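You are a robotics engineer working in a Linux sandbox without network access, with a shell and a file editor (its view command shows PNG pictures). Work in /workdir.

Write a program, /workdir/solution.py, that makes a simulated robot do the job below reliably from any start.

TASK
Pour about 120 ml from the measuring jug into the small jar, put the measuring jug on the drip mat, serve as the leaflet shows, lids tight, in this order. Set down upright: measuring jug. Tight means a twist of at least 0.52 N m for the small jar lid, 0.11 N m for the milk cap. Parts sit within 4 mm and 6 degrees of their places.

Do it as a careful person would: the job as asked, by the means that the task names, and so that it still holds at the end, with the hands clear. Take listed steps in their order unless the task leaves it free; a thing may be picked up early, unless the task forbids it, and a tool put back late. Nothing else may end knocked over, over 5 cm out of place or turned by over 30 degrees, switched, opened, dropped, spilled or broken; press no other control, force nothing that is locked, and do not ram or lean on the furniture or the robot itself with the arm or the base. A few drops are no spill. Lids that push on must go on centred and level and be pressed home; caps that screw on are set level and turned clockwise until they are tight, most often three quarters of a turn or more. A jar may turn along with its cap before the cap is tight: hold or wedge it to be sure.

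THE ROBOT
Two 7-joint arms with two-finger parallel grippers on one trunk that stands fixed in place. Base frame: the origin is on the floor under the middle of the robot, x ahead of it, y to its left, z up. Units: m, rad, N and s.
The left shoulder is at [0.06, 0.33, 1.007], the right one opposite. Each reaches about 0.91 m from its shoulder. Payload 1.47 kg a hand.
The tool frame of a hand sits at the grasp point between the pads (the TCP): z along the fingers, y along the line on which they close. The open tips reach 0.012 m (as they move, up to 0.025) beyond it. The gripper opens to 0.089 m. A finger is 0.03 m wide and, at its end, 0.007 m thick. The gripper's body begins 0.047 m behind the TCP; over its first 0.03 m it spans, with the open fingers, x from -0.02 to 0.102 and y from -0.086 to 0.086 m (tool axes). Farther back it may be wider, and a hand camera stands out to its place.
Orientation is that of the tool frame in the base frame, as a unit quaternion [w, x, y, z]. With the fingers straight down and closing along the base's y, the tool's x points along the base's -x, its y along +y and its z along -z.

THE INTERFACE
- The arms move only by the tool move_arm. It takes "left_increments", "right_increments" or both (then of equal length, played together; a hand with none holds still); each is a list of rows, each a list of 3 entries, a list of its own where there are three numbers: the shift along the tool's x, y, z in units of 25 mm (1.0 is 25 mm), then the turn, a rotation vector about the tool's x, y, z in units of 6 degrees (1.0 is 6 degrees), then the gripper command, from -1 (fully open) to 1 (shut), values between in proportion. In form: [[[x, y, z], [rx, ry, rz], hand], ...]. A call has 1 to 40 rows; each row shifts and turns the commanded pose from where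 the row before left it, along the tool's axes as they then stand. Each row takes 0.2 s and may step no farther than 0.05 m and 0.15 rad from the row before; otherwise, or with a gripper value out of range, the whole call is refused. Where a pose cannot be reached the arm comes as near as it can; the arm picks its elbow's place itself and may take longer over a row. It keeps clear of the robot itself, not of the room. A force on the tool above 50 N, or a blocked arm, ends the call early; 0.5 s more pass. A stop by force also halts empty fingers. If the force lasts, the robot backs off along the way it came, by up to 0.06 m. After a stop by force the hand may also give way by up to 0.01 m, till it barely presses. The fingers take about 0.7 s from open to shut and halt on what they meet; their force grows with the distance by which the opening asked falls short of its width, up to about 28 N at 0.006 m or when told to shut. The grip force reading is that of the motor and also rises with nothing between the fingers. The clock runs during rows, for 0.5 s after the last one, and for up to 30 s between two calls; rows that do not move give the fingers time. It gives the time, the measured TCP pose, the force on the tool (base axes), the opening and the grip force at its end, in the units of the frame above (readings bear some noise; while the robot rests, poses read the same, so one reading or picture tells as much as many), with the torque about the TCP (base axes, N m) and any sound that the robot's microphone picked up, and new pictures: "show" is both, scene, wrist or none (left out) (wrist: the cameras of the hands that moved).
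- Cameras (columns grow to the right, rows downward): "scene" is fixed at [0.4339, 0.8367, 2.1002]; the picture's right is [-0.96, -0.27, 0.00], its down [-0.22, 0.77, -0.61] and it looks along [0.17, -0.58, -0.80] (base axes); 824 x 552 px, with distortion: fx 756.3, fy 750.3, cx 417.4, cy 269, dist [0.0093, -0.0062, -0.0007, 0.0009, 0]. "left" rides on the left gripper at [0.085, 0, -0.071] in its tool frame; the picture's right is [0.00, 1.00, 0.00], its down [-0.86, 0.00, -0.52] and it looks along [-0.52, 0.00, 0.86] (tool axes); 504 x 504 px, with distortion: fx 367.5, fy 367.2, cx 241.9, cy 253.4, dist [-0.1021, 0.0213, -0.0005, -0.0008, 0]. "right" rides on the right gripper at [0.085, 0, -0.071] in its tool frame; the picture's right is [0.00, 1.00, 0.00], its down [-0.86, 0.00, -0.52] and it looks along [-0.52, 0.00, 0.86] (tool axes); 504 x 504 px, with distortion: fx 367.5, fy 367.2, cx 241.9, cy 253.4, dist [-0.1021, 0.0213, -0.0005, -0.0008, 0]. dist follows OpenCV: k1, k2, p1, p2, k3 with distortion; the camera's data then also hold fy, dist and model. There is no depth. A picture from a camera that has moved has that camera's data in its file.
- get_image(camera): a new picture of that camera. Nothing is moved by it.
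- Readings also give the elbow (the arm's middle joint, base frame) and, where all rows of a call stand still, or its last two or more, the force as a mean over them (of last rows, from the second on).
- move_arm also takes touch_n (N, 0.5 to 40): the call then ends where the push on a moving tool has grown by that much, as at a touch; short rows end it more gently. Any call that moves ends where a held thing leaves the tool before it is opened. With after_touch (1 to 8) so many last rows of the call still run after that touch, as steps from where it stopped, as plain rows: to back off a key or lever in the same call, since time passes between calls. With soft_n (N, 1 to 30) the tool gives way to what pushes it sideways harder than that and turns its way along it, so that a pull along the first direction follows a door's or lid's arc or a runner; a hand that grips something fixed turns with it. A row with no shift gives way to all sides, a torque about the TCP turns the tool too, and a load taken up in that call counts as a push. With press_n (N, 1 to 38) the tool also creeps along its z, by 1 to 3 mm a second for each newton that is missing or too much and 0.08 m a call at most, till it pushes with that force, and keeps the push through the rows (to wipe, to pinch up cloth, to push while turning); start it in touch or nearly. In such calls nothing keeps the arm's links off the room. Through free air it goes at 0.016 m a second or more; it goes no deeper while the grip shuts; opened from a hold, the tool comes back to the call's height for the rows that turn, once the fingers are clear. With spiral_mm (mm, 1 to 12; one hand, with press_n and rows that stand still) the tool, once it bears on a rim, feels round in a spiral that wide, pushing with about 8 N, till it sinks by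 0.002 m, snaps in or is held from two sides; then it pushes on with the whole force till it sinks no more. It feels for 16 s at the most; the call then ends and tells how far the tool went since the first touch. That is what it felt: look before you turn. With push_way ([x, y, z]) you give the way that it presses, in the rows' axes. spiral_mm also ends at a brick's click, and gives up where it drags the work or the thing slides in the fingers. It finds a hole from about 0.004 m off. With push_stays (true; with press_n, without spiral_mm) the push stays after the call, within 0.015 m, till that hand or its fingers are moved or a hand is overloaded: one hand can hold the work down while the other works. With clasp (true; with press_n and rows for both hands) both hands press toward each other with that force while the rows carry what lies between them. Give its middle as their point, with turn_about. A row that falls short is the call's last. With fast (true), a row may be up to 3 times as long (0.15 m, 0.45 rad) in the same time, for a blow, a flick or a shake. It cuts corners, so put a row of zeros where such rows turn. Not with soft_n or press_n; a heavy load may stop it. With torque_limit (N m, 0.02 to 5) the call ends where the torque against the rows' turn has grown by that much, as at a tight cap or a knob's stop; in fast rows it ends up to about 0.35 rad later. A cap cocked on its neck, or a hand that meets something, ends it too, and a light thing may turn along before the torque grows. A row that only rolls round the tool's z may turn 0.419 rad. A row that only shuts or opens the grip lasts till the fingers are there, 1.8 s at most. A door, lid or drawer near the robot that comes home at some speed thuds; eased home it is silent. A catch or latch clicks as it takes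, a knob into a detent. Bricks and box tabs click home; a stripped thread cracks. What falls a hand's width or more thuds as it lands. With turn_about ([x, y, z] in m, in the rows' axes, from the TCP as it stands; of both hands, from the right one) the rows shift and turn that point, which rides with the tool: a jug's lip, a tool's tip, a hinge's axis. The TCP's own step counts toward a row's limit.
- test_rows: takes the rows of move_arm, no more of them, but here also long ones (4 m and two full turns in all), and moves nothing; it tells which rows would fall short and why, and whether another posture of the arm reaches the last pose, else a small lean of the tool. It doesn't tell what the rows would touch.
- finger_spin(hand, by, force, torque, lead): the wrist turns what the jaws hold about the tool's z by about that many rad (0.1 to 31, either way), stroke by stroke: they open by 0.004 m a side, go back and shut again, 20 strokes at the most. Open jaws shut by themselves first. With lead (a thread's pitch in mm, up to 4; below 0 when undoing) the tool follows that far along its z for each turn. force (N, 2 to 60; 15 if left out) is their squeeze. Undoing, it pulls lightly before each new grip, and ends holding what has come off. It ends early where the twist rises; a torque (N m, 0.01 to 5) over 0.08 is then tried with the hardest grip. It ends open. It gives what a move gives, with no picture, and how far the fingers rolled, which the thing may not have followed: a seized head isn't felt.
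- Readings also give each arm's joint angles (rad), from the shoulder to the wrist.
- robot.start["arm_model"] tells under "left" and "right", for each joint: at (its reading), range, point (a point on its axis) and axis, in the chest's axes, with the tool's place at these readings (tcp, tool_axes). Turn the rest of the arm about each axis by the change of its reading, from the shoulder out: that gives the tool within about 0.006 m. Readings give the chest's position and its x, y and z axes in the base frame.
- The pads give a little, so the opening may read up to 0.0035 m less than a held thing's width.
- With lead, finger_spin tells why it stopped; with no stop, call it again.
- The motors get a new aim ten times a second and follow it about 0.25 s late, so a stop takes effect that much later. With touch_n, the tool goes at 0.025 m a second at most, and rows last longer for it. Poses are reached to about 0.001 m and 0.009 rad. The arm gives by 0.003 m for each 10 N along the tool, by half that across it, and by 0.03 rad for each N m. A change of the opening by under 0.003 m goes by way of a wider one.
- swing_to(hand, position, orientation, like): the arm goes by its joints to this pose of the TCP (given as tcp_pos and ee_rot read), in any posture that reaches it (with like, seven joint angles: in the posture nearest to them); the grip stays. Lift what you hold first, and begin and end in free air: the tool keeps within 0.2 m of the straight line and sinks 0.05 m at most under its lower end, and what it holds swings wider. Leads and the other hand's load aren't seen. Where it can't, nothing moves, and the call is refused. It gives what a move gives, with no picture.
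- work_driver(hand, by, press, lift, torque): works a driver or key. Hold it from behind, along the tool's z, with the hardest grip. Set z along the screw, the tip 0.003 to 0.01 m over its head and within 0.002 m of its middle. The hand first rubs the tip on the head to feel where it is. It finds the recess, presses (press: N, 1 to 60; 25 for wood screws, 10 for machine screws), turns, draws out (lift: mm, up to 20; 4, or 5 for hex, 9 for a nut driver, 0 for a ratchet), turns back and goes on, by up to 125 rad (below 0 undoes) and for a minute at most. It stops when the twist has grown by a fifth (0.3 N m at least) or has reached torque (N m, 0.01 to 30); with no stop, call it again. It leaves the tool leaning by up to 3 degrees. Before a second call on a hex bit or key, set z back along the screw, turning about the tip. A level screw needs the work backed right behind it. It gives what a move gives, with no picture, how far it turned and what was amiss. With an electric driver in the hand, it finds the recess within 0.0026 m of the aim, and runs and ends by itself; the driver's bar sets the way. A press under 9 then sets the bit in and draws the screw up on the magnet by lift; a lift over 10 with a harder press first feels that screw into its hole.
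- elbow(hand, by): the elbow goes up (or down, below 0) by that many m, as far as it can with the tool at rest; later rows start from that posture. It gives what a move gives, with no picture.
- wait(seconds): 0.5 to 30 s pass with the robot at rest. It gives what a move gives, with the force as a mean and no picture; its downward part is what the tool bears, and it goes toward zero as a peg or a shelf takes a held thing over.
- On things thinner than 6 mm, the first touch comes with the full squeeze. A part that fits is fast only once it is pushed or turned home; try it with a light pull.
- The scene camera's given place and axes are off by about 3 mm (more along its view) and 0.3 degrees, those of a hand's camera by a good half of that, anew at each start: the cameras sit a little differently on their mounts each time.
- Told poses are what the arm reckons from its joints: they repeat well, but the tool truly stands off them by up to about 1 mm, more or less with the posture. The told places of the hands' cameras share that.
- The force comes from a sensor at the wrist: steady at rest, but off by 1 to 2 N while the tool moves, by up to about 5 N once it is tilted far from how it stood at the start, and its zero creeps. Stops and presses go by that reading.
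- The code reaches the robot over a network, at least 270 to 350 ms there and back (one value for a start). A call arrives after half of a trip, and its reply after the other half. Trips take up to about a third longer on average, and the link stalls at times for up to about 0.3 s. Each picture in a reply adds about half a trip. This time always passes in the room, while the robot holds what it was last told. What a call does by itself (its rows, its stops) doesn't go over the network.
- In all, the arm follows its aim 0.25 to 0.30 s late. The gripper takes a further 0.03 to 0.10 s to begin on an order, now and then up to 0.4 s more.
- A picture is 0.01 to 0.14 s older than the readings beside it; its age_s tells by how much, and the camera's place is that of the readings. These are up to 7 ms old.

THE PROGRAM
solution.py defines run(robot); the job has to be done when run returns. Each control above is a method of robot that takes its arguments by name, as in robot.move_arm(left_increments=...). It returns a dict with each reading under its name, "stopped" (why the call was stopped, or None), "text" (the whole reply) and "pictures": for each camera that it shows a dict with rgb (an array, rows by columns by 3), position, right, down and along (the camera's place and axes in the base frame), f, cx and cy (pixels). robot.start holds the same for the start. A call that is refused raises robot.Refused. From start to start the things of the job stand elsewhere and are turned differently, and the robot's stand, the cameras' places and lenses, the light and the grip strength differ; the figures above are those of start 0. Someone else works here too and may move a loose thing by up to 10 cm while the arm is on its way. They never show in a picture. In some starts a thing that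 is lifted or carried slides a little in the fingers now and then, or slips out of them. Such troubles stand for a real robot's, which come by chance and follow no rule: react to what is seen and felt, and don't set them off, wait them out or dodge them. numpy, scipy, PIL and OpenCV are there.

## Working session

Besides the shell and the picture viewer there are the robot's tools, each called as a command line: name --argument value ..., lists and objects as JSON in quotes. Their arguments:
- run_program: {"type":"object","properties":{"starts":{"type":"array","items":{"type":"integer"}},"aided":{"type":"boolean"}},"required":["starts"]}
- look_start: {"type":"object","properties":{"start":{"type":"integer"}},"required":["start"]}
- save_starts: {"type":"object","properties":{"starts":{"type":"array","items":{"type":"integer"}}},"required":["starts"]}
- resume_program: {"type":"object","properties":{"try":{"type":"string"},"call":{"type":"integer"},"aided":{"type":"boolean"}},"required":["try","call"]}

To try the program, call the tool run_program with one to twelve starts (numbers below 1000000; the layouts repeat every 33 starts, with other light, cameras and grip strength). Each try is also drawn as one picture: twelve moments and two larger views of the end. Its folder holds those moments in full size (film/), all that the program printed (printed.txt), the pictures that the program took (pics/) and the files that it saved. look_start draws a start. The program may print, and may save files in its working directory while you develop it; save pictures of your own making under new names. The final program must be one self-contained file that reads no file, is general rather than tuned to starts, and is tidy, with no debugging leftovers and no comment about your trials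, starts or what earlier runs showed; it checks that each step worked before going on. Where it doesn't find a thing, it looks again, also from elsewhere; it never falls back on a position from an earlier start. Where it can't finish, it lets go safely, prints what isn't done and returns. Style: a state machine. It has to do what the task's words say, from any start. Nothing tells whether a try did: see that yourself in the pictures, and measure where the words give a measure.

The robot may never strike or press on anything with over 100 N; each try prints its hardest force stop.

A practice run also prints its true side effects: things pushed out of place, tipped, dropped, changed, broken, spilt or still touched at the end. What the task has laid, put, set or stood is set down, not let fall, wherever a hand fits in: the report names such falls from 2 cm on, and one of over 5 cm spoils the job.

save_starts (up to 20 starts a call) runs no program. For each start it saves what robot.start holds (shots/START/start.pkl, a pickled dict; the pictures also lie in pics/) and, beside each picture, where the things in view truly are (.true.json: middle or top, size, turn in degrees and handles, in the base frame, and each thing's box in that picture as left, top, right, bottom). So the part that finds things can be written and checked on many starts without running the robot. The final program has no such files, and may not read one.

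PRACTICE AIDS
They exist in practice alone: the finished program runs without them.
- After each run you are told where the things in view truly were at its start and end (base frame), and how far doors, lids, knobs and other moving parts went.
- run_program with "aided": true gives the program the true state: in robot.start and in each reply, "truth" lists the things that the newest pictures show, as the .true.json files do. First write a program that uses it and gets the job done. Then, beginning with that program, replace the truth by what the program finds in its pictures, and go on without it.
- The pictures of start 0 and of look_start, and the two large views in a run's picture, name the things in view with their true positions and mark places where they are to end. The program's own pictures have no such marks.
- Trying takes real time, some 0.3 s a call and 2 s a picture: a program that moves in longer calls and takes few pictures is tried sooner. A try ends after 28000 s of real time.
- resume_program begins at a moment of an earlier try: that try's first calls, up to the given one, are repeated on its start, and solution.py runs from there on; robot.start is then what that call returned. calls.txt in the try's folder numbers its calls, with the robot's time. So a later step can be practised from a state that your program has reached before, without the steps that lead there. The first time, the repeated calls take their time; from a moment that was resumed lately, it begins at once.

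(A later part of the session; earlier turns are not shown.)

run_program --starts '[305,306,307,310,312,313,315,316,317,322,327,328]' --aided false

```text
start 305: the program ran to its end; ended at 1033 s after 561 calls; force stops 0; side effects: none; picture: runs/028_start305/film.png
truly, at the start (base frame, m): measuring jug middle [0.894, 0.26, 0.961], turned 124.0 degrees; small jar middle [0.53, -0.273, 0.951], turned -51.0 degrees; drip mat middle [0.69, -0.045, 0.903], turned -90.0 degrees; little milk bottle middle [0.571, 0.231, 0.945], turned -106.0 degrees; syrup vial middle [0.586, 0.444, 0.939], turned -114.0 degrees; steel straw middle [0.576, 0.074, 0.988], turned -90.0 degrees; wooden stirrer middle [0.576, 0.034, 0.983], turned -90.0 degrees; order tag middle [0.577, 0.156, 0.931], turned -90.0 degrees; small jar lid middle [0.52, -0.26, 0.998], turned -51.0 degrees; milk cap middle [0.487, 0.36, 0.907], turned -85.0 degrees; vial cork middle [0.675, 0.452, 0.91], turned -174.0 degrees; pump collar middle [0.51, -0.05, 0.909], turned -84.0 degrees; garnish holder middle [0.578, 0.238, 0.915], turned -90.0 degrees
truly, at the end (base frame, m): measuring jug middle [0.695, -0.03, 0.965], turned 77.0 degrees; small jar middle [0.716, 0.285, 0.965], turned 88.0 degrees; drip mat middle [0.69, -0.045, 0.903], turned -90.0 degrees; little milk bottle middle [0.732, 0.175, 0.949], turned -175.0 degrees; syrup vial middle [0.736, 0.114, 0.943], turned 135.0 degrees; steel straw middle [0.75, 0.057, 0.984], turned -30.0 degrees; wooden stirrer middle [0.695, 0.057, 0.979], turned -75.0 degrees; order tag middle [0.676, 0.139, 0.937], turned -90.0 degrees; small jar lid middle [0.716, 0.27, 1.012], turned -56.0 degrees; milk cap middle [0.732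, 0.175, 0.982], turned -31.0 degrees; vial cork middle [0.736, 0.114, 0.975], turned -159.0 degrees
truly, parts that move: blender speed dial turns from 0 (shut) to 120 (open) degrees: 0 at the start, 0 to 0 on the way, 0 at the end; pulse key slides from 0 (shut) to 2 (open) mm: -0 at the start, -0 to -0 on the way, -0 at the end; frothing disc turns from 0 (shut) to 360 (open) degrees: 0 at the start, 0 to 0 on the way, 0 at the end; waffle heat dial turns from 0 (shut) to 210 (open) degrees: 0 at the start, 0 to 0 on the way, 0 at the end; waffle iron lid turns from 0 (shut) to 86 (open) degrees: -0 at the start, -0 to -0 on the way, -0 at the end; top counter unit drawer slides from 0 (shut) to 475 (open) mm: 0 at the start, 0 to 0 on the way, 0 at the end; second counter unit drawer slides from 0 (shut) to 475 (open) mm: 0 at the start, 0 to 0 on the way, 0 at the end; right counter cupboard door turns from 0 (shut) to 108 (open) degrees: 0 at the start, 0 to 0 on the way, 0 at the end
The order is served.

start 306: the program ran to its end; ended at 1009 s after 537 calls; force stops 0; side effects: none; picture: runs/028_start306/film.png
truly, at the start (base frame, m): measuring jug middle [0.819, -0.071, 0.961], turned 122.0 degrees; small jar middle [0.524, -0.311, 0.951], turned 98.0 degrees; drip mat middle [0.64, -0.195, 0.903], turned -90.0 degrees; little milk bottle middle [0.509, 0.377, 0.937], turned 59.0 degrees; syrup vial middle [0.61, 0.325, 0.931], turned 150.0 degrees; steel straw middle [0.53, -0.094, 0.988], turned -90.0 degrees; wooden stirrer middle [0.53, -0.134, 0.983], turned -90.0 degrees; order tag middle [0.53, -0.012, 0.931], turned -90.0 degrees; small jar lid middle [0.527, -0.326, 0.998], turned 98.0 degrees; milk cap middle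 [0.446, -0.012, 0.907], turned -78.0 degrees; vial cork middle [0.617, 0.221, 0.91], turned -122.0 degrees; pump collar middle [0.46, -0.2, 0.909], turned -84.0 degrees; garnish holder middle [0.53, 0.07, 0.915], turned -90.0 degrees
truly, at the end (base frame, m): measuring jug middle [0.64, -0.175, 0.965], turned 89.0 degrees; small jar middle [0.667, 0.136, 0.965], turned 88.0 degrees; drip mat middle [0.64, -0.195, 0.903], turned -90.0 degrees; little milk bottle middle [0.682, 0.025, 0.949], turned -114.0 degrees; syrup vial middle [0.686, -0.037, 0.943], turned 120.0 degrees; steel straw middle [0.699, -0.093, 0.984], turned -139.0 degrees; wooden stirrer middle [0.646, -0.093, 0.979], turned -46.0 degrees; order tag middle [0.626, -0.01, 0.937], turned -90.0 degrees; small jar lid middle [0.666, 0.121, 1.012], turned -76.0 degrees; milk cap middle [0.682, 0.025, 0.982], turned -38.0 degrees; vial cork middle [0.686, -0.037, 0.975], turned -136.0 degrees
truly, parts that move: blender speed dial turns from 0 (shut) to 120 (open) degrees: 0 at the start, 0 to 0 on the way, 0 at the end; pulse key slides from 0 (shut) to 2 (open) mm: -0 at the start, -0 to -0 on the way, -0 at the end; frothing disc turns from 0 (shut) to 360 (open) degrees: 0 at the start, 0 to 0 on the way, 0 at the end; drive coupling turns from 0 (shut) to 360 (open) degrees: 0 at the start, 0 to 0 on the way, 0 at the end; waffle heat dial turns from 0 (shut) to 210 (open) degrees: 0 at the start, 0 to 0 on the way, 0 at the end; waffle iron lid turns from 0 (shut) to 86 (open) degrees: -0 at the start, -0 to -0 on the way, -0 at the end; top counter unit drawer slides from 0 (shut) to 475 (open) mm: 0 at the start, 0 to 0 on the way, 0 at the end; blender hood turns from 0 (shut) to 98 (open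) degrees: -0 at the start, -0 to -0 on the way, -0 at the end
The order is served.

start 307: the program ran to its end; ended at 1007 s after 544 calls; force stops 0; side effects: none; picture: runs/028_start307/film.png
truly, at the start (base frame, m): measuring jug middle [0.824, 0.113, 0.961], turned -165.0 degrees; small jar middle [0.511, -0.285, 0.951], turned 177.0 degrees; drip mat middle [0.53, -0.13, 0.903], turned 72.0 degrees; little milk bottle middle [0.571, 0.405, 0.937], turned 120.0 degrees; syrup vial middle [0.469, 0.404, 0.939], turned 86.0 degrees; steel straw middle [0.48, 0.056, 0.988], turned -90.0 degrees; wooden stirrer middle [0.48, 0.016, 0.983], turned -90.0 degrees; order tag middle [0.48, 0.138, 0.931], turned -90.0 degrees; small jar lid middle [0.526, -0.286, 0.998], turned 177.0 degrees; milk cap middle [0.563, 0.543, 0.907], turned -123.0 degrees; vial cork middle [0.392, 0.408, 0.91], turned 24.0 degrees; pump collar middle [0.41, -0.05, 0.909], turned -84.0 degrees; garnish holder middle [0.48, 0.22, 0.915], turned -90.0 degrees; waffle heat dial middle [0.632, -0.169, 0.964], turned to 0.0 degrees (shut 0.0, open 210.0)
truly, at the end (base frame, m): measuring jug middle [0.533, -0.115, 0.965], turned 72.0 degrees; small jar middle [0.617, 0.286, 0.965], turned 89.0 degrees; drip mat middle [0.53, -0.131, 0.903], turned 72.0 degrees; little milk bottle middle [0.631, 0.175, 0.949], turned 57.0 degrees; syrup vial middle [0.636, 0.114, 0.943], turned 41.0 degrees; steel straw middle [0.65, 0.057, 0.984], turned -58.0 degrees; wooden stirrer middle [0.595, 0.057, 0.979], turned -75.0 degrees; order tag middle [0.575, 0.14, 0.937], turned -90.0 degrees; small jar lid middle [0.617, 0.27, 1.012], turned -90.0 degrees; milk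 cap middle [0.631, 0.175, 0.982], turned -5.0 degrees; vial cork middle [0.636, 0.114, 0.975], turned -22.0 degrees
truly, parts that move: waffle heat dial turns from 0 (shut) to 210 (open) degrees: 0 at the start, 0 to 0 on the way, 0 at the end; blender speed dial turns from 0 (shut) to 120 (open) degrees: 0 at the start, 0 to 0 on the way, 0 at the end; pulse key slides from 0 (shut) to 2 (open) mm: -0 at the start, -0 to -0 on the way, -0 at the end; frothing disc turns from 0 (shut) to 360 (open) degrees: 0 at the start, 0 to 0 on the way, 0 at the end; waffle iron lid turns from 0 (shut) to 86 (open) degrees: -0 at the start, -0 to -0 on the way, -0 at the end; top counter unit drawer slides from 0 (shut) to 475 (open) mm: 0 at the start, 0 to 0 on the way, 0 at the end; second counter unit drawer slides from 0 (shut) to 475 (open) mm: 0 at the start, 0 to 0 on the way, 0 at the end; right counter cupboard door turns from 0 (shut) to 108 (open) degrees: 0 at the start, 0 to 0 on the way, 0 at the end
stage_jar: the right hand was stopped: stopped in row 5 (right hand): the held thing left the tool; the commanded pose is now the measured one
fit_cap: the milk cap is in doubt: the fingers shut to 0 mm
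The order is served.

start 310: the program ran to its end; ended at 1055 s after 564 calls; force stops 0; side effects: none; picture: runs/028_start310/film.png
truly, at the start (base frame, m): measuring jug middle [0.768, 0.106, 0.961], turned -21.0 degrees; small jar middle [0.516, -0.192, 0.951], turned -31.0 degrees; drip mat middle [0.59, 0.005, 0.903], turned -90.0 degrees; little milk bottle middle [0.475, 0.353, 0.945], turned 149.0 degrees; syrup vial middle [0.509, 0.241, 0.939], turned -93.0 degrees; steel straw middle [0.48, 0.106, 0.988], turned -90.0 degrees; wooden stirrer middle [0.48, 0.066, 0.983], turned -90.0 degrees; order tag middle [0.48, 0.188, 0.931], turned -90.0 degrees; small jar lid middle [0.502, -0.184, 0.998], turned -31.0 degrees; milk cap middle [0.528, 0.551, 0.907], turned -175.0 degrees; vial cork middle [0.412, 0.138, 0.91], turned 53.0 degrees; pump collar middle [0.41, 0.0, 0.909], turned -84.0 degrees; waffle heat dial middle [0.632, -0.119, 0.964], turned to 0.0 degrees (shut 0.0, open 210.0)
truly, at the end (base frame, m): measuring jug middle [0.596, 0.017, 0.965], turned 61.0 degrees; small jar middle [0.618, 0.336, 0.965], turned 90.0 degrees; drip mat middle [0.59, 0.005, 0.903], turned -90.0 degrees; little milk bottle middle [0.631, 0.225, 0.949], turned -21.0 degrees; syrup vial middle [0.636, 0.163, 0.943], turned -153.0 degrees; steel straw middle [0.65, 0.108, 0.984], turned -60.0 degrees; wooden stirrer middle [0.596, 0.108, 0.979], turned -74.0 degrees; order tag middle [0.576, 0.19, 0.937], turned -90.0 degrees; small jar lid middle [0.618, 0.32, 1.012], turned -115.0 degrees; milk cap middle [0.631, 0.225, 0.982], turned -180.0 degrees; vial cork middle [0.636, 0.163, 0.975], turned 67.0 degrees
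truly, parts that move: waffle heat dial turns from 0 (shut) to 210 (open) degrees: 0 at the start, 0 to 0 on the way, 0 at the end; blender speed dial turns from 0 (shut) to 120 (open) degrees: 0 at the start, 0 to 0 on the way, 0 at the end; pulse key slides from 0 (shut) to 2 (open) mm: -0 at the start, -0 to -0 on the way, -0 at the end; frothing disc turns from 0 (shut) to 360 (open) degrees: 0 at the start, 0 to 0 on the way, 0 at the end; waffle iron lid turns from 0 (shut) to 86 (open) degrees: -0 at the start, -0 to -0 on the way, -0 at the end; top counter unit drawer slides from 0 (shut) to 475 (open) mm: 0 at the start, 0 to 0 on the way, 0 at the end; drive coupling turns from 0 (shut) to 360 (open) degrees: 0 at the start, 0 to 0 on the way, 0 at the end
The order is served.

start 312: the program ran to its end; ended at 952 s after 521 calls; force stops 0; side effects: none; picture: runs/028_start312/film.png
truly, at the start (base frame, m): measuring jug middle [0.817, 0.146, 0.961], turned -55.0 degrees; small jar middle [0.446, -0.304, 0.951], turned 119.0 degrees; drip mat middle [0.569, -0.139, 0.903], turned 179.0 degrees; little milk bottle middle [0.409, 0.326, 0.937], turned 118.0 degrees; syrup vial middle [0.408, 0.199, 0.931], turned -154.0 degrees; steel straw middle [0.497, -0.009, 0.988], turned -91.0 degrees; wooden stirrer middle [0.496, -0.049, 0.983], turned -91.0 degrees; order tag middle [0.498, 0.073, 0.931], turned -91.0 degrees; small jar lid middle [0.454, -0.317, 0.998], turned 119.0 degrees; milk cap middle [0.43, -0.028, 0.907], turned 9.0 degrees; vial cork middle [0.397, 0.112, 0.91], turned -26.0 degrees; pump collar middle [0.41, -0.1, 0.909], turned -84.0 degrees; garnish holder middle [0.499, 0.155, 0.915], turned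 -91.0 degrees; waffle heat dial middle [0.632, -0.219, 0.964], turned to 0.0 degrees (shut 0.0, open 210.0)
truly, at the end (base frame, m): measuring jug middle [0.552, -0.148, 0.965], turned -136.0 degrees; small jar middle [0.618, 0.235, 0.965], turned 88.0 degrees; drip mat middle [0.569, -0.139, 0.903], turned 179.0 degrees; little milk bottle middle [0.631, 0.124, 0.949], turned -7.0 degrees; syrup vial middle [0.636, 0.064, 0.943], turned 162.0 degrees; steel straw middle [0.65, 0.008, 0.984], turned -52.0 degrees; wooden stirrer middle [0.596, 0.008, 0.979], turned -74.0 degrees; order tag middle [0.576, 0.089, 0.937], turned -90.0 degrees; small jar lid middle [0.617, 0.219, 1.012], turned 178.0 degrees; milk cap middle [0.631, 0.124, 0.982], turned 110.0 degrees; vial cork middle [0.636, 0.064, 0.975], turned -11.0 degrees
truly, parts that move: waffle heat dial turns from 0 (shut) to 210 (open) degrees: 0 at the start, 0 to 0 on the way, 0 at the end; blender speed dial turns from 0 (shut) to 120 (open) degrees: 0 at the start, 0 to 0 on the way, 0 at the end; frothing disc turns from 0 (shut) to 360 (open) degrees: 0 at the start, 0 to 0 on the way, 0 at the end; waffle iron lid turns from 0 (shut) to 86 (open) degrees: -0 at the start, -0 to -0 on the way, -0 at the end; top counter unit drawer slides from 0 (shut) to 475 (open) mm: 0 at the start, 0 to 0 on the way, 0 at the end; pulse key slides from 0 (shut) to 2 (open) mm: -0 at the start, -0 to -0 on the way, -0 at the end; right counter cupboard door turns from 0 (shut) to 108 (open) degrees: 0 at the start, 0 to 0 on the way, 0 at the end
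The order is served.

start 313: the program ran to its end; ended at 1078 s after 591 calls; force stops 0; side effects: none; picture: runs/028_start313/film.png
truly, at the start (base frame, m): measuring jug middle [0.848, -0.113, 0.961], turned 2.0 degrees; small jar middle [0.611, -0.428, 0.951], turned -148.0 degrees; drip mat middle [0.575, -0.273, 0.903], turned 7.0 degrees; little milk bottle middle [0.425, 0.201, 0.937], turned 41.0 degrees; syrup vial middle [0.525, 0.188, 0.939], turned -132.0 degrees; steel straw middle [0.53, -0.094, 0.988], turned -90.0 degrees; wooden stirrer middle [0.53, -0.134, 0.983], turned -90.0 degrees; order tag middle [0.53, -0.012, 0.931], turned -90.0 degrees; small jar lid middle [0.624, -0.42, 0.998], turned -148.0 degrees; milk cap middle [0.427, -0.021, 0.907], turned 162.0 degrees; vial cork middle [0.572, -0.034, 0.91], turned 45.0 degrees; garnish holder middle [0.53, 0.07, 0.915], turned -90.0 degrees; pump collar middle [0.46, -0.2, 0.909], turned -84.0 degrees
truly, at the end (base frame, m): measuring jug middle [0.557, -0.266, 0.965], turned 158.0 degrees; small jar middle [0.667, 0.136, 0.965], turned 91.0 degrees; drip mat middle [0.575, -0.273, 0.903], turned 7.0 degrees; little milk bottle middle [0.682, 0.025, 0.949], turned -50.0 degrees; syrup vial middle [0.686, -0.036, 0.943], turned -147.0 degrees; steel straw middle [0.699, -0.093, 0.984], turned -131.0 degrees; wooden stirrer middle [0.645, -0.092, 0.979], turned -91.0 degrees; order tag middle [0.626, -0.011, 0.937], turned -90.0 degrees; small jar lid middle [0.667, 0.12, 1.012], turned -87.0 degrees; milk cap middle [0.682, 0.025, 0.982], turned -34.0 degrees; vial cork middle [0.686, -0.036, 0.975], turned -90.0 degrees
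truly, parts that move: blender speed dial turns from 0 (shut) to 120 (open) degrees: 0 at the start, 0 to 0 on the way, 0 at the end; frothing disc turns from 0 (shut) to 360 (open) degrees: 0 at the start, 0 to 0 on the way, 0 at the end; drive coupling turns from 0 (shut) to 360 (open) degrees: 0 at the start, 0 to 0 on the way, 0 at the end; waffle heat dial turns from 0 (shut) to 210 (open) degrees: 0 at the start, 0 to 0 on the way, 0 at the end; waffle iron lid turns from 0 (shut) to 86 (open) degrees: -0 at the start, -0 to -0 on the way, -0 at the end; top counter unit drawer slides from 0 (shut) to 475 (open) mm: 0 at the start, 0 to 0 on the way, 0 at the end; pulse key slides from 0 (shut) to 2 (open) mm: -0 at the start, -0 to -0 on the way, -0 at the end; second counter unit drawer slides from 0 (shut) to 475 (open) mm: 0 at the start, 0 to 0 on the way, 0 at the end
The order is served.

start 315: the program ran to its end; ended at 1065 s after 570 calls; force stops 0; side effects: none; picture: runs/028_start315/film.png
truly, at the start (base frame, m): measuring jug middle [0.792, 0.01, 0.961], turned 63.0 degrees; small jar middle [0.506, -0.302, 0.951], turned 172.0 degrees; drip mat middle [0.769, -0.167, 0.903], turned -101.0 degrees; little milk bottle middle [0.391, 0.179, 0.92], turned 91.0 degrees; syrup vial middle [0.57, 0.297, 0.931], turned -156.0 degrees; steel straw middle [0.493, -0.122, 0.988], turned -89.0 degrees; wooden stirrer middle [0.494, -0.162, 0.983], turned -89.0 degrees; order tag middle [0.491, -0.04, 0.931], turned -89.0 degrees; small jar lid middle [0.521, -0.304, 0.998], turned 172.0 degrees; milk cap middle [0.374, 0.115, 0.907], turned 11.0 degrees; vial cork middle [0.406, -0.113, 0.91], turned 111.0 degrees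; garnish holder middle [0.489, 0.042, 0.915], turned -89.0 degrees; pump collar middle [0.41, -0.2, 0.909], turned -84.0 degrees
truly, at the end (base frame, m): measuring jug middle [0.768, -0.149, 0.965], turned 93.0 degrees; small jar middle [0.616, 0.138, 0.965], turned 90.0 degrees; drip mat middle [0.769, -0.167, 0.903], turned -101.0 degrees; little milk bottle middle [0.632, 0.027, 0.949], turned 174.0 degrees; syrup vial middle [0.635, -0.036, 0.943], turned 114.0 degrees; steel straw middle [0.649, -0.091, 0.984], turned -121.0 degrees; wooden stirrer middle [0.596, -0.091, 0.979], turned -80.0 degrees; order tag middle [0.576, -0.009, 0.937], turned -90.0 degrees; small jar lid middle [0.616, 0.122, 1.012], turned -133.0 degrees; milk cap middle [0.632, 0.027, 0.982], turned 39.0 degrees; vial cork middle [0.635, -0.036, 0.975], turned 155.0 degrees; jar lid middle [0.59, 0.632, 1.026], turned 144.0 degrees
truly, parts that move: blender speed dial turns from 0 (shut) to 120 (open) degrees: 0 at the start, 0 to 0 on the way, 0 at the end; pulse key slides from 0 (shut) to 2 (open) mm: -0 at the start, -0 to -0 on the way, -0 at the end; frothing disc turns from 0 (shut) to 360 (open) degrees: 0 at the start, 0 to 0 on the way, 0 at the end; drive coupling turns from 0 (shut) to 360 (open) degrees: 0 at the start, 0 to 0 on the way, 0 at the end; waffle heat dial turns from 0 (shut) to 210 (open) degrees: 0 at the start, 0 to 0 on the way, 0 at the end; waffle iron lid turns from 0 (shut) to 86 (open) degrees: -0 at the start, -0 to -0 on the way, -0 at the end; top counter unit drawer slides from 0 (shut) to 475 (open) mm: 0 at the start, 0 to 0 on the way, 0 at the end; right counter cupboard door turns from 0 (shut) to 108 (open) degrees: 0 at the start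, 0 to 0 on the way, 0 at the end
The order is served.

start 316: the program ran to its end; ended at 1425 s after 614 calls; force stops 0; side effects: spilled 116 ml or g; something was spilt; picture: runs/028_start316/film.png
truly, at the start (base frame, m): measuring jug middle [0.802, 0.343, 0.961], turned 94.0 degrees; small jar middle [0.53, -0.207, 0.951], turned 155.0 degrees; drip mat middle [0.795, 0.105, 0.903], turned 146.0 degrees; little milk bottle middle [0.423, 0.294, 0.937], turned 77.0 degrees; syrup vial middle [0.376, 0.353, 0.931], turned 24.0 degrees; steel straw middle [0.504, 0.081, 0.988], turned -88.0 degrees; wooden stirrer middle [0.505, 0.041, 0.983], turned -88.0 degrees; order tag middle [0.5, 0.163, 0.931], turned -88.0 degrees; small jar lid middle [0.545, -0.213, 0.998], turned 155.0 degrees; milk cap middle [0.527, 0.422, 0.914], turned 176.0 degrees; vial cork middle [0.426, 0.156, 0.91], turned 143.0 degrees; pump collar middle [0.41, 0.0, 0.909], turned -84.0 degrees; garnish holder middle [0.497, 0.245, 0.915], turned -88.0 degrees; waffle heat dial middle [0.632, -0.119, 0.964], turned to 0.0 degrees (shut 0.0, open 210.0); serving board middle [0.615, 0.23, 0.913], turned -90.0 degrees
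truly, at the end (base frame, m): measuring jug middle [0.792, 0.122, 0.965], turned 102.0 degrees; small jar middle [0.06, -0.496, 0.025], turned -28.0 degrees; drip mat middle [0.796, 0.105, 0.903], turned 146.0 degrees; little milk bottle middle [0.423, 0.294, 0.937], turned 77.0 degrees; syrup vial middle [0.376, 0.353, 0.931], turned 24.0 degrees; steel straw middle [0.504, 0.081, 0.988], turned -88.0 degrees; wooden stirrer middle [0.505, 0.041, 0.983], turned -88.0 degrees; order tag middle [0.5, 0.163, 0.931], turned -88.0 degrees; small jar lid middle [0.406, 0.54, 0.907], turned 119.0 degrees; milk cap middle [0.527, 0.422, 0.914], turned 176.0 degrees; vial cork middle [0.426, 0.156, 0.91], turned 143.0 degrees
truly, parts that move: waffle heat dial turns from 0 (shut) to 210 (open) degrees: 0 at the start, 0 to 0 on the way, 0 at the end; blender speed dial turns from 0 (shut) to 120 (open) degrees: 0 at the start, 0 to 0 on the way, 0 at the end; frothing disc turns from 0 (shut) to 360 (open) degrees: 0 at the start, 0 to 0 on the way, 0 at the end; drive coupling turns from 0 (shut) to 360 (open) degrees: 0 at the start, 0 to 0 on the way, 0 at the end; waffle iron lid turns from 0 (shut) to 86 (open) degrees: -0 at the start, -0 to -0 on the way, -0 at the end; top counter unit drawer slides from 0 (shut) to 475 (open) mm: 0 at the start, 0 to 0 on the way, 0 at the end; blender hood turns from 0 (shut) to 98 (open) degrees: -0 at the start, -0 to -0 on the way, -0 at the end
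stage_jar: the right hand was stopped: stopped in row 5 (right hand): the held thing left the tool; the commanded pose is now the measured one
seat_jar: the left hand was stopped: stopped in row 10 (left hand): the held thing left the tool; the commanded pose is now the measured one
seat_jar: the small jar is in doubt: it was not found
seat_jar: the small jar is in doubt: it was not found
seat_jar: the small jar is in doubt: it was not found
seat_jar: the small jar is in doubt: it was not found
seat_jar: the small jar is in doubt: it was not found
seat_jar: the small jar is in doubt: it was not found
seat_jar: the small jar is in doubt: it was not found
seat_jar: the small jar is in doubt: it was not found
seat_jar: the small jar is in doubt: it was not found
Not done: small jar, jar lid, milk bottle, milk cap, syrup vial, cork, straw, stirrer, order tag

start 317: the program ran to its end; ended at 1100 s after 575 calls; force stops 0; side effects: none; picture: runs/028_start317/film.png
truly, at the start (base frame, m): measuring jug middle [0.72, 0.308, 0.961], turned 70.0 degrees; small jar middle [0.516, -0.111, 0.951], turned -20.0 degrees; drip mat middle [0.729, -0.024, 0.903], turned 179.0 degrees; little milk bottle middle [0.354, 0.277, 0.937], turned 92.0 degrees; syrup vial middle [0.496, 0.489, 0.931], turned 169.0 degrees; steel straw middle [0.43, 0.056, 0.988], turned -90.0 degrees; wooden stirrer middle [0.43, 0.016, 0.983], turned -90.0 degrees; order tag middle [0.43, 0.138, 0.931], turned -90.0 degrees; small jar lid middle [0.502, -0.106, 0.998], turned -20.0 degrees; milk cap middle [0.333, 0.37, 0.907], turned -149.0 degrees; vial cork middle [0.315, 0.153, 0.91], turned 49.0 degrees; pump collar middle [0.36, -0.05, 0.909], turned -84.0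 degrees; waffle heat dial middle [0.582, -0.169, 0.964], turned to 0.0 degrees (shut 0.0, open 210.0); garnish holder middle [0.43, 0.22, 0.915], turned -90.0 degrees
truly, at the end (base frame, m): measuring jug middle [0.724, -0.007, 0.965], turned 104.0 degrees; small jar middle [0.566, 0.287, 0.965], turned 89.0 degrees; drip mat middle [0.729, -0.024, 0.903], turned 179.0 degrees; little milk bottle middle [0.581, 0.175, 0.949], turned -11.0 degrees; syrup vial middle [0.586, 0.114, 0.943], turned 168.0 degrees; steel straw middle [0.6, 0.058, 0.984], turned -143.0 degrees; wooden stirrer middle [0.546, 0.058, 0.979], turned -91.0 degrees; order tag middle [0.526, 0.14, 0.937], turned -90.0 degrees; small jar lid middle [0.566, 0.272, 1.012], turned -102.0 degrees; milk cap middle [0.581, 0.175, 0.982], turned 0.0 degrees; vial cork middle [0.586, 0.114, 0.975], turned 78.0 degrees; jar lid middle [0.538, 0.771, 1.026], turned 111.0 degrees
truly, parts that move: waffle heat dial turns from 0 (shut) to 210 (open) degrees: 0 at the start, 0 to 0 on the way, 0 at the end; blender speed dial turns from 0 (shut) to 120 (open) degrees: 0 at the start, 0 to 0 on the way, 0 at the end; frothing disc turns from 0 (shut) to 360 (open) degrees: 0 at the start, 0 to 0 on the way, 0 at the end; waffle iron lid turns from 0 (shut) to 86 (open) degrees: -0 at the start, -0 to -0 on the way, -0 at the end; top counter unit drawer slides from 0 (shut) to 475 (open) mm: 0 at the start, 0 to 0 on the way, 0 at the end; drive coupling turns from 0 (shut) to 360 (open) degrees: 0 at the start, 0 to 0 on the way, 0 at the end; blender hood turns from 0 (shut) to 98 (open) degrees: -0 at the start, -0 to -0 on the way, -0 at the end; pulse key slides from 0 (shut) to 2 (open) mm: -0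 at the start, -0 to -0 on the way, -0 at the end
The order is served.

start 322: the program ran to its end; ended at 968 s after 525 calls; force stops 0; side effects: none; picture: runs/028_start322/film.png
truly, at the start (base frame, m): measuring jug middle [0.78, 0.071, 0.961], turned 102.0 degrees; small jar middle [0.392, -0.19, 0.951], turned -108.0 degrees; drip mat middle [0.59, 0.005, 0.903], turned -90.0 degrees; little milk bottle middle [0.532, 0.61, 0.937], turned 165.0 degrees; syrup vial middle [0.368, 0.346, 0.931], turned -179.0 degrees; steel straw middle [0.48, 0.106, 0.988], turned -90.0 degrees; wooden stirrer middle [0.48, 0.066, 0.983], turned -90.0 degrees; order tag middle [0.48, 0.188, 0.931], turned -90.0 degrees; small jar lid middle [0.397, -0.175, 0.998], turned -108.0 degrees; milk cap middle [0.56, 0.513, 0.907], turned -27.0 degrees; vial cork middle [0.475, 0.445, 0.918], turned -157.0 degrees; pump collar middle [0.41, 0.0, 0.909], turned -84.0 degrees; garnish holder middle [0.48, 0.27, 0.915], turned -90.0 degrees; waffle heat dial middle [0.632, -0.119, 0.964], turned to 0.0 degrees (shut 0.0, open 210.0)
truly, at the end (base frame, m): measuring jug middle [0.593, 0.021, 0.965], turned 74.0 degrees; small jar middle [0.614, 0.336, 0.965], turned 91.0 degrees; drip mat middle [0.59, 0.005, 0.903], turned -90.0 degrees; little milk bottle middle [0.631, 0.225, 0.949], turned 3.0 degrees; syrup vial middle [0.636, 0.164, 0.943], turned 121.0 degrees; steel straw middle [0.65, 0.108, 0.984], turned -59.0 degrees; wooden stirrer middle [0.595, 0.109, 0.979], turned -75.0 degrees; order tag middle [0.576, 0.19, 0.937], turned -90.0 degrees; small jar lid middle [0.614, 0.321, 1.012], turned -99.0 degrees; milk cap middle [0.631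, 0.225, 0.982], turned -10.0 degrees; vial cork middle [0.636, 0.164, 0.975], turned 173.0 degrees
truly, parts that move: waffle heat dial turns from 0 (shut) to 210 (open) degrees: 0 at the start, 0 to 0 on the way, 0 at the end; blender speed dial turns from 0 (shut) to 120 (open) degrees: 0 at the start, 0 to 0 on the way, 0 at the end; frothing disc turns from 0 (shut) to 360 (open) degrees: 0 at the start, 0 to 0 on the way, 0 at the end; pulse key slides from 0 (shut) to 2 (open) mm: -0 at the start, -0 to -0 on the way, -0 at the end; waffle iron lid turns from 0 (shut) to 86 (open) degrees: -0 at the start, -0 to -0 on the way, -0 at the end; top counter unit drawer slides from 0 (shut) to 475 (open) mm: 0 at the start, 0 to 0 on the way, 0 at the end; second counter unit drawer slides from 0 (shut) to 475 (open) mm: 0 at the start, 0 to 0 on the way, 0 at the end; drive coupling turns from 0 (shut) to 360 (open) degrees: 0 at the start, 0 to 0 on the way, 0 at the end
The order is served.

start 327: the program ran to its end; ended at 1206 s after 612 calls; force stops 0; side effects: none; picture: runs/028_start327/film.png
truly, at the start (base frame, m): measuring jug middle [0.827, 0.001, 0.961], turned -53.0 degrees; small jar middle [0.624, -0.277, 0.951], turned 73.0 degrees; drip mat middle [0.64, -0.045, 0.903], turned -90.0 degrees; little milk bottle middle [0.558, 0.501, 0.92], turned -13.0 degrees; syrup vial middle [0.478, 0.509, 0.931], turned 29.0 degrees; steel straw middle [0.529, 0.052, 0.988], turned -88.0 degrees; wooden stirrer middle [0.531, 0.012, 0.983], turned -88.0 degrees; order tag middle [0.526, 0.134, 0.931], turned -88.0 degrees; small jar lid middle [0.619, -0.292, 0.998], turned 73.0 degrees; milk cap middle [0.552, 0.247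, 0.915], turned 54.0 degrees; vial cork middle [0.446, 0.377, 0.91], turned 125.0 degrees; pump collar middle [0.46, -0.05, 0.909], turned -84.0 degrees; garnish holder middle [0.522, 0.216, 0.915], turned -88.0 degrees
truly, at the end (base frame, m): measuring jug middle [0.629, -0.055, 0.965], turned -135.0 degrees; small jar middle [0.667, 0.285, 0.965], turned 89.0 degrees; drip mat middle [0.64, -0.045, 0.903], turned -90.0 degrees; little milk bottle middle [0.681, 0.175, 0.949], turned 31.0 degrees; syrup vial middle [0.686, 0.113, 0.943], turned -18.0 degrees; steel straw middle [0.699, 0.057, 0.984], turned -52.0 degrees; wooden stirrer middle [0.646, 0.058, 0.979], turned -51.0 degrees; order tag middle [0.626, 0.139, 0.937], turned -91.0 degrees; small jar lid middle [0.667, 0.27, 1.012], turned -121.0 degrees; milk cap middle [0.681, 0.175, 0.982], turned 66.0 degrees; vial cork middle [0.686, 0.113, 0.975], turned 154.0 degrees
truly, parts that move: blender speed dial turns from 0 (shut) to 120 (open) degrees: 0 at the start, 0 to 0 on the way, 0 at the end; pulse key slides from 0 (shut) to 2 (open) mm: -0 at the start, -0 to -0 on the way, -0 at the end; frothing disc turns from 0 (shut) to 360 (open) degrees: 0 at the start, 0 to 0 on the way, 0 at the end; waffle heat dial turns from 0 (shut) to 210 (open) degrees: 0 at the start, 0 to 0 on the way, 0 at the end; waffle iron lid turns from 0 (shut) to 86 (open) degrees: -0 at the start, -0 to -0 on the way, -0 at the end; top counter unit drawer slides from 0 (shut) to 475 (open) mm: 0 at the start, 0 to 0 on the way, 0 at the end; right counter cupboard door turns from 0 (shut) to 108 (open) degrees: 0 at the start, 0 to 0 on the way, 0 at the end; second counter unit drawer slides from 0 (shut) to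 475 (open) mm: 0 at the start, 0 to 0 on the way, 0 at the end
lay_lid_aside: the left hand was stopped: stopped in row 4 (left hand): the held thing left the tool; the commanded pose is now the measured one
The order is served.

start 328: the program ran to its end; ended at 997 s after 531 calls; force stops 0; side effects: none; picture: runs/028_start328/film.png
truly, at the start (base frame, m): measuring jug middle [0.835, 0.134, 0.961], turned -161.0 degrees; small jar middle [0.534, -0.215, 0.951], turned 98.0 degrees; drip mat middle [0.568, -0.059, 0.903], turned -175.0 degrees; little milk bottle middle [0.619, 0.44, 0.937], turned 34.0 degrees; syrup vial middle [0.528, 0.438, 0.939], turned 13.0 degrees; steel straw middle [0.53, 0.106, 0.988], turned -90.0 degrees; wooden stirrer middle [0.53, 0.066, 0.983], turned -90.0 degrees; order tag middle [0.53, 0.188, 0.931], turned -90.0 degrees; small jar lid middle [0.536, -0.231, 0.998], turned 98.0 degrees; milk cap middle [0.447, 0.511, 0.907], turned -59.0 degrees; vial cork middle [0.553, 0.527, 0.91], turned 116.0 degrees; pump collar middle [0.46, 0.0, 0.909], turned -84.0 degrees
truly, at the end (base frame, m): measuring jug middle [0.575, -0.041, 0.965], turned 66.0 degrees; small jar middle [0.667, 0.334, 0.965], turned 88.0 degrees; drip mat middle [0.568, -0.059, 0.903], turned -175.0 degrees; little milk bottle middle [0.682, 0.224, 0.949], turned -120.0 degrees; syrup vial middle [0.686, 0.163, 0.943], turned -61.0 degrees; steel straw middle [0.699, 0.107, 0.984], turned -177.0 degrees; wooden stirrer middle [0.646, 0.107, 0.979], turned -86.0 degrees; order tag middle [0.626, 0.189, 0.937], turned -90.0 degrees; small jar lid middle [0.666, 0.318, 1.012], turned -162.0 degrees; milk cap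 middle [0.682, 0.224, 0.982], turned -49.0 degrees; vial cork middle [0.686, 0.163, 0.975], turned 41.0 degrees
truly, parts that move: blender speed dial turns from 0 (shut) to 120 (open) degrees: 0 at the start, 0 to 0 on the way, 0 at the end; pulse key slides from 0 (shut) to 2 (open) mm: -0 at the start, -0 to -0 on the way, -0 at the end; frothing disc turns from 0 (shut) to 360 (open) degrees: 0 at the start, 0 to 0 on the way, 0 at the end; waffle heat dial turns from 0 (shut) to 210 (open) degrees: 0 at the start, 0 to 0 on the way, 0 at the end; waffle iron lid turns from 0 (shut) to 86 (open) degrees: -0 at the start, -0 to -0 on the way, -0 at the end; top counter unit drawer slides from 0 (shut) to 475 (open) mm: 0 at the start, 0 to 0 on the way, 0 at the end; second counter unit drawer slides from 0 (shut) to 475 (open) mm: 0 at the start, 0 to 0 on the way, 0 at the end; right counter cupboard door turns from 0 (shut) to 108 (open) degrees: 0 at the start, 0 to 0 on the way, 0 at the end
stage_jar: the right hand was stopped: stopped in row 5 (right hand): the held thing left the tool; the commanded pose is now the measured one
The order is served.
```

```bash
cd /workdir; ls runs/028_start316 runs/028_start316/pics | head -70 | tr '\n' ' '; head -3 runs/028_start316/calls.txt; grep -n "left the tool" runs/028_start316/calls.txt | cut -c1-200
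```

```text
runs/028_start316: calls.txt film film.png pics printed.txt solution.py  runs/028_start316/pics: 000_left.json 000_left.png 000_right.json 000_right.png 000_scene.json 000_scene.png 001_left.json 001_left.png 002_right.json 002_right.png 003_scene.json 003_scene.png 008_left.json 008_left.png 012_left.json 012_left.png 015_left.json 015_left.png 022_right.json 022_right.png 025_right.json 025_right.png 031_right.json 031_right.png 035_right.json 035_right.png 040_right.json 040_right.png 045_left.json 045_left.png 049_left.json 049_left.png 053_left.json 053_left.png 057_left.json 057_left.png 063_right.json 063_right.png 075_right.json 075_right.png 079_right.json 079_right.png 084_right.json 084_right.png 092_right.json 092_right.png 099_right.json 099_right.png 103_right.json 103_right.png 111_left.json 111_left.png 150_right.json 150_right.png 158_left.json 158_left.png 165_left.json 165_left.png 169_left.json 169_left.png 176_left.json 1 0.2 s get_image
2 0.8 s get_image
3 1.3 s get_image
```

View /workdir/runs/028_start316/film.png

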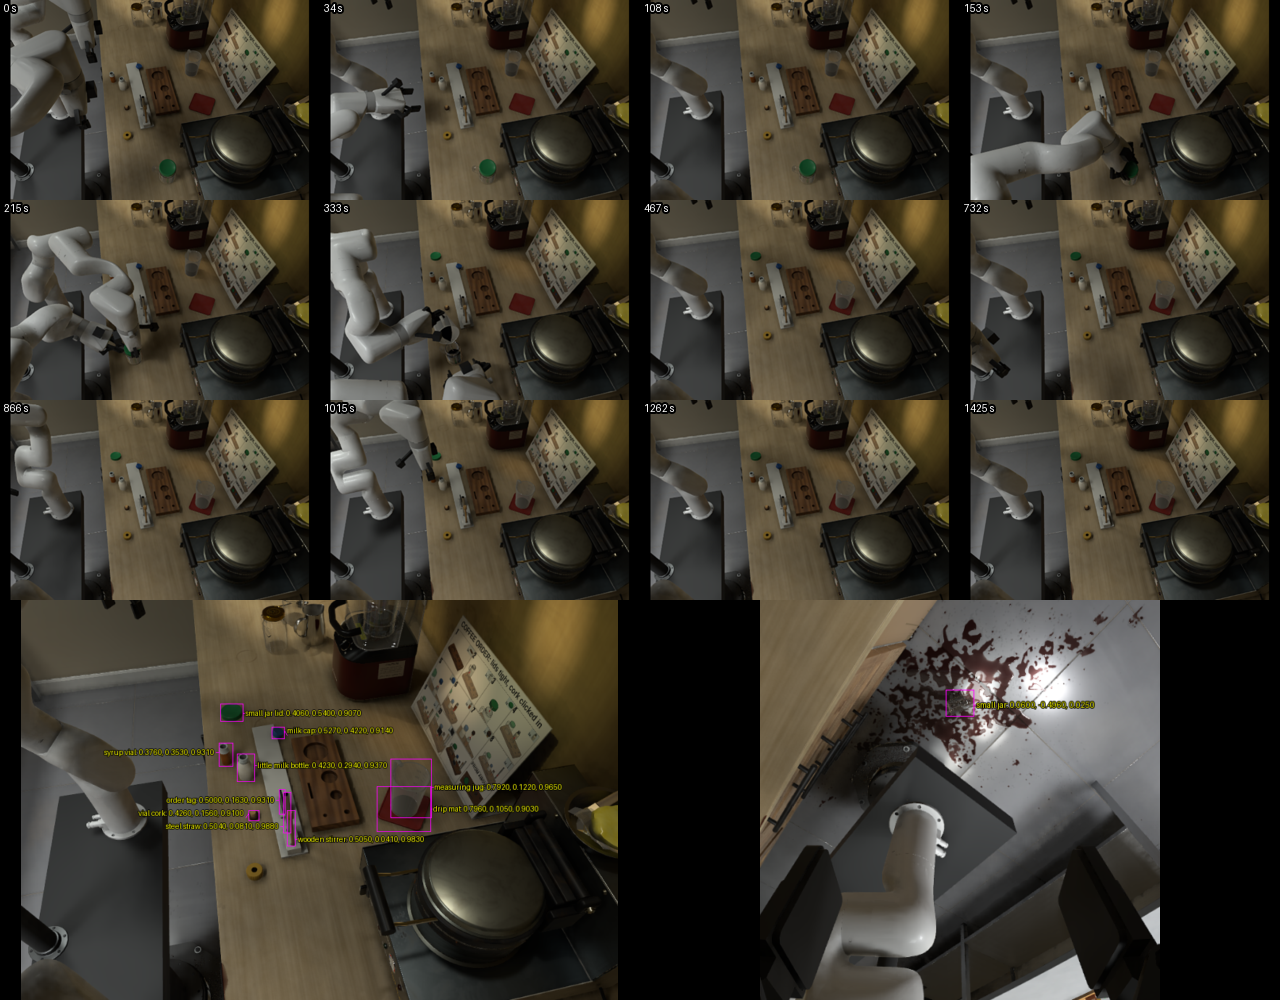

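```bash
cd /workdir && awk '$2>395 && $2<470' runs/028_start316/calls.txt | tr '\n' ';'; echo; ls runs/028_start316/pics/*.png | sed 's/.*\///' | sed -n 28,52p | tr '\n' ' '; n=$(grep -n "left the tool" runs/026_start250/log.txt | head -1 | cut -d: -f1); sed -n "$((n-14)),$((n+3))p" runs/026_start250/log.txt | cut -c1-200; grep -h "left the tool" runs/0[12]*/log.txt | grep '^#' | cut -c1-170
```

```text
197 395.4 s swing_to;198 396.9 s move_arm;199 397.2 s get_image;200 398.6 s move_arm;201 401.2 s move_arm;202 403.1 s move_arm;203 405.0 s move_arm;204 408.2 s move_arm;205 409.7 s move_arm;206 411.2 s swing_to;207 412.9 s move_arm;208 413.2 s get_image;209 417.5 s swing_to;210 418.9 s wait;211 419.2 s get_image;212 425.3 s move_arm;213 428.5 s swing_to;214 431.4 s swing_to;215 433.2 s move_arm;216 434.6 s wait;217 434.9 s get_image;218 442.8 s move_arm;219 445.8 s swing_to;220 449.3 s swing_to;221 451.3 s move_arm;222 452.7 s wait;223 453.0 s get_image;224 458.2 s swing_to;225 459.6 s wait;226 459.9 s get_image;227 461.6 s swing_to;228 463.0 s wait;229 463.3 s get_image;230 466.9 s swing_to;
158_left.png 165_left.png 169_left.png 176_left.png 182_left.png 185_right.png 188_left.png 193_right.png 196_right.png 199_right.png 203_right.png 206_right.png 209_right.png 213_right.png 215_right.png 223_left.png 230_left.png 235_left.png 244_left.png 248_left.png 254_right.png 261_left.png 264_left.png 267_left.png 273_right.png PIC 42 left put_jug_on_mat/set_down/release 
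   TRACK measuring jug l0.58 c0.74 n1259 moved[-0.3  0.7  0.7] err(0.3,-0.3,0.7) yaw-1.0 lean0.0/0
STATE put_jug_on_mat after call 205
STATE seat_jar after call 205
#206 408.4 l travel/glide/move n10 [0.7933,0.2117,1.191] [2.8,2.1,-1.4] [-0.27,0.06,-0.44] 0.0279 0.0 y-49.6  
#207 410.6 l travel/<genexpr>/swing n0 [0.4093,-0.0787,1.1024] [0.0,-0.6,0.3] [0.11,0.0,0.02] 0.0279 0.0 y-59.1  
#208 412.7 l travel/glide/move n5 [0.4099,-0.1624,1.0675] [0.0,-0.7,0.0] [0.11,0.01,0.01] 0.0279 0.1 y-59.2  
#209 414.2 l seize/close_on/grip n1 [0.4099,-0.1626,1.0676] [0.0,-0.7,0.2] [0.1,-0.01,0.02] 0.0712 0.1 y-59.2  
PIC 43 left pick/seize/close_on 
   TRACK small jar l0.69 c0.49 n1677 moved[-0.4 -0.8 -0.4] err(0.3,-0.7,-0.0) yaw3.3 lean0.0/0
#211 415.9 l seize/close_on/move n1 [0.4094,-0.1631,1.0535] [0.0,-0.8,0.3] [0.13,0.01,0.02] 0.0712 0.1 y-58.6  
#212 418.8 l seize/close_on/reach_in n10 touch_n=7 [0.4093,-0.1628,1.0071] [0.1,-0.8,0.4] [0.13,0.01,0.02] 0.0712 0.1 y-58.7  
#213 420.9 l close_on/squeeze/grip n1 [0.409,-0.163,1.0075] [0.1,-0.4,0.1] [0.08,0.02,0.01] 0.0565 27.8 y-59.1  
#214 422.8 l lift/withdraw/move n5 [0.4097,-0.1633,1.0519] [0.1,-0.7,-3.0] [0.09,0.0,0.02] 0.0565 28.3 y-59.1  
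#215 426.4 l travel/<genexpr>/swing n0 [0.4018,0.1285,1.2001] [-0.1,-0.8,0.0] [0.13,-0.01,0.02] 0.0 22.6 y-89.0 the held thing left the tool; the commanded pose is now the  {'heard': 'thud'} heard: th
!! seat_jar: the left arm was stopped on its way: stopped (left hand): the held thing left the tool; the commanded pose is now the measured one
#216 427.9 l recover/free_hands/grip n1 [0.4018,0.1283,1.1999] [-0.1,-0.6,0.1] [0.1,-0.01,0.02] 0.0199 0.0 y-89.0  
#217 430.3 l travel/<genexpr>/swing n0 [0.3191,0.2722,1.1482] [2.9,1.8,-1.2] [-0.25,0.11,-0.44] 0.0199 0.0 y-59.8  
#40 93.5 r lift/withdraw/move n5 [0.519,-0.2106,1.052] [-0.9,0.5,0.1] [-0.07,-0.13,0.0] 0.0 20.7 y137.8 the held thing left the tool; the commanded pose is now the  
#181 370.2 l lift/withdraw/move n5 [0.4222,-0.111,1.0534] [0.0,-0.2,-0.2] [0.03,0.01,0.0] 0.0 22.6 y-76.7 the held thing left the tool; the commanded pose is now the  
#713 1307.0 r leave_the_way/travel/travel n0 [0.3577,-0.5301,1.2043] [-4.4,-3.9,1.6] [0.36,-0.46,-0.04] 0.0888 0.1 y6.7 the held thing left the tool; the commanded pose i
#523 1038.2 l travel/glide/move n5 [0.4594,0.1901,1.0125] [0.4,-0.3,-0.5] [0.06,0.04,0.0] 0.0 22.8 y45.1 the held thing left the tool; the commanded pose is now the  
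#543 1080.9 r travel/glide/move n10 [0.4727,0.1834,1.0323] [0.1,0.6,-1.4] [0.0,0.05,0.01] 0.0 22.4 y90.0 the held thing left the tool; the commanded pose is now the  {'he
#204 417.0 l lift/withdraw/move n5 [0.3545,-0.1589,1.0531] [-0.2,0.0,-0.1] [0.01,-0.03,0.01] 0.0 22.3 y43.2 the held thing left the tool; the commanded pose is now the  
#410 762.6 l travel/<genexpr>/swing n0 [0.3767,0.1529,1.0324] [0.3,0.1,-0.4] [-0.06,0.06,-0.01] 0.0 23.4 y60.3 the held thing left the tool; the commanded pose is now the
#194 383.7 l travel/glide/move n5 [0.4228,-0.0262,1.0866] [-0.1,0.5,0.0] [-0.07,0.0,-0.01] 0.0 22.8 y-91.2 the held thing left the tool; the commanded pose is now the  
#41 100.4 r travel/<genexpr>/swing n0 [0.4752,0.0378,1.0999] [0.1,0.1,-0.2] [-0.02,0.02,0.0] 0.0 16.6 y75.0 the held thing left the tool; the commanded pose is now the  
#32 76.9 r lift/withdraw/move n5 [0.5253,-0.3331,1.0525] [0.1,-0.2,0.1] [0.04,0.01,0.01] 0.0 15.9 y125.4 the held thing left the tool; the commanded pose is now the  
#47 113.9 r lift/withdraw/move n5 [0.5733,-0.2666,1.0515] [-0.1,0.3,0.3] [-0.04,-0.02,-0.02] 0.0 22.6 y-51.4 the held thing left the tool; the commanded pose is now the  
#514 984.5 l exp/move n1 [0.6832,0.1217,1.0192] [0.5,0.3,0.5] [-0.05,0.08,0.0] 0.0161 0.1 y-10.4 the held thing left the tool; the commanded pose is now the  
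#535 1018.1 l exp n5 press_n=1 [0.6831,0.1207,1.0154] [0.0,-0.6,1.9] [0.03,0.01,0.0] 0.0163 0.1 y-10.4 the held thing left the tool; the commanded pose is now the  
#555 1049.8 l exp n5 press_n=1 [0.6847,0.1224,1.0149] [0.4,-0.8,2.2] [0.05,0.02,-0.01] 0.0216 0.1 y-10.0 the held thing left the tool; the commanded pose is now the  
#594 1110.0 l exp/move n1 [0.6844,0.1229,1.0188] [0.7,0.6,0.5] [-0.09,0.11,0.0] 0.0197 0.1 y-10.0 the held thing left the tool; the commanded pose is now the  
#616 1145.3 l exp/move n1 [0.6847,0.1235,1.0204] [0.4,0.7,0.7] [-0.11,0.05,0.0] 0.0156 0.0 y35.4 the held thing left the tool; the commanded pose is now the  
#664 1227.3 l exp/move n1 [0.6845,0.1228,1.0205] [0.3,0.3,1.1] [-0.04,0.04,0.0] 0.0156 0.0 y-10.3 the held thing left the tool; the commanded pose is now the  
#686 1264.7 l exp/move n1 [0.6843,0.1254,1.0195] [0.4,0.2,0.9] [-0.02,0.03,0.0] 0.0156 0.1 y49.9 the held thing left the tool; the commanded pose is now the  
#708 1298.5 l exp/move n1 [0.6865,0.1232,1.0221] [0.0,0.0,1.3] [0.01,-0.01,0.0] 0.0156 0.0 y5.2 the held thing left the tool; the commanded pose is now the  
#753 1381.4 l exp/move n1 [0.6826,0.1252,1.0193] [0.6,0.3,1.3] [-0.05,0.09,0.0] 0.0156 0.1 y79.8 the held thing left the tool; the commanded pose is now the  
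#774 1414.7 l exp n5 press_n=1 [0.6824,0.1236,1.0157] [0.2,0.3,2.8] [0.07,0.14,0.02] 0.0156 0.1 y110.4 the held thing left the tool; the commanded pose is now the  
#793 1445.2 l exp n5 press_n=1 [0.6829,0.125,1.0156] [0.7,0.0,1.6] [0.0,0.08,0.0] 0.0216 0.0 y110.0 the held thing left the tool; the commanded pose is now the  
#831 1504.5 l exp n5 press_n=1 [0.6836,0.1254,1.0154] [0.4,-0.4,2.0] [0.0,0.11,0.0] 0.0197 0.0 y110.2 the held thing left the tool; the commanded pose is now the  
#850 1534.4 l exp n5 press_n=1 [0.6811,0.1282,1.0161] [0.1,-0.1,2.3] [-0.05,0.14,-0.01] 0.0199 0.0 y86.8 the held thing left the tool; the commanded pose is now the  
#869 1564.2 l exp n5 press_n=1 [0.6837,0.1289,1.0158] [0.7,0.1,1.7] [0.0,0.12,0.01] 0.0204 0.1 y51.7 the held thing left the tool; the commanded pose is now the  
#42 101.8 r travel/<genexpr>/swing n0 [0.4757,0.0365,1.1005] [-0.1,0.1,0.1] [-0.01,-0.02,0.01] 0.0 21.7 y75.0 the held thing left the tool; the commanded pose is now the 
#215 426.4 l travel/<genexpr>/swing n0 [0.4018,0.1285,1.2001] [-0.1,-0.8,0.0] [0.13,-0.01,0.02] 0.0 22.6 y-89.0 the held thing left the tool; the commanded pose is now th
#356 714.7 l travel/<genexpr>/swing n0 [0.5653,0.1054,1.1128] [-0.1,-0.1,0.0] [0.01,-0.01,-0.02] 0.0 22.4 y15.8 the held thing left the tool; the commanded pose is now th
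#95 189.4 l travel/glide/move n5 [0.4402,-0.0119,1.0655] [0.4,-0.6,0.1] [0.1,0.08,0.02] 0.0 22.0 y-180.0 the held thing left the tool; the commanded pose is now the  
```

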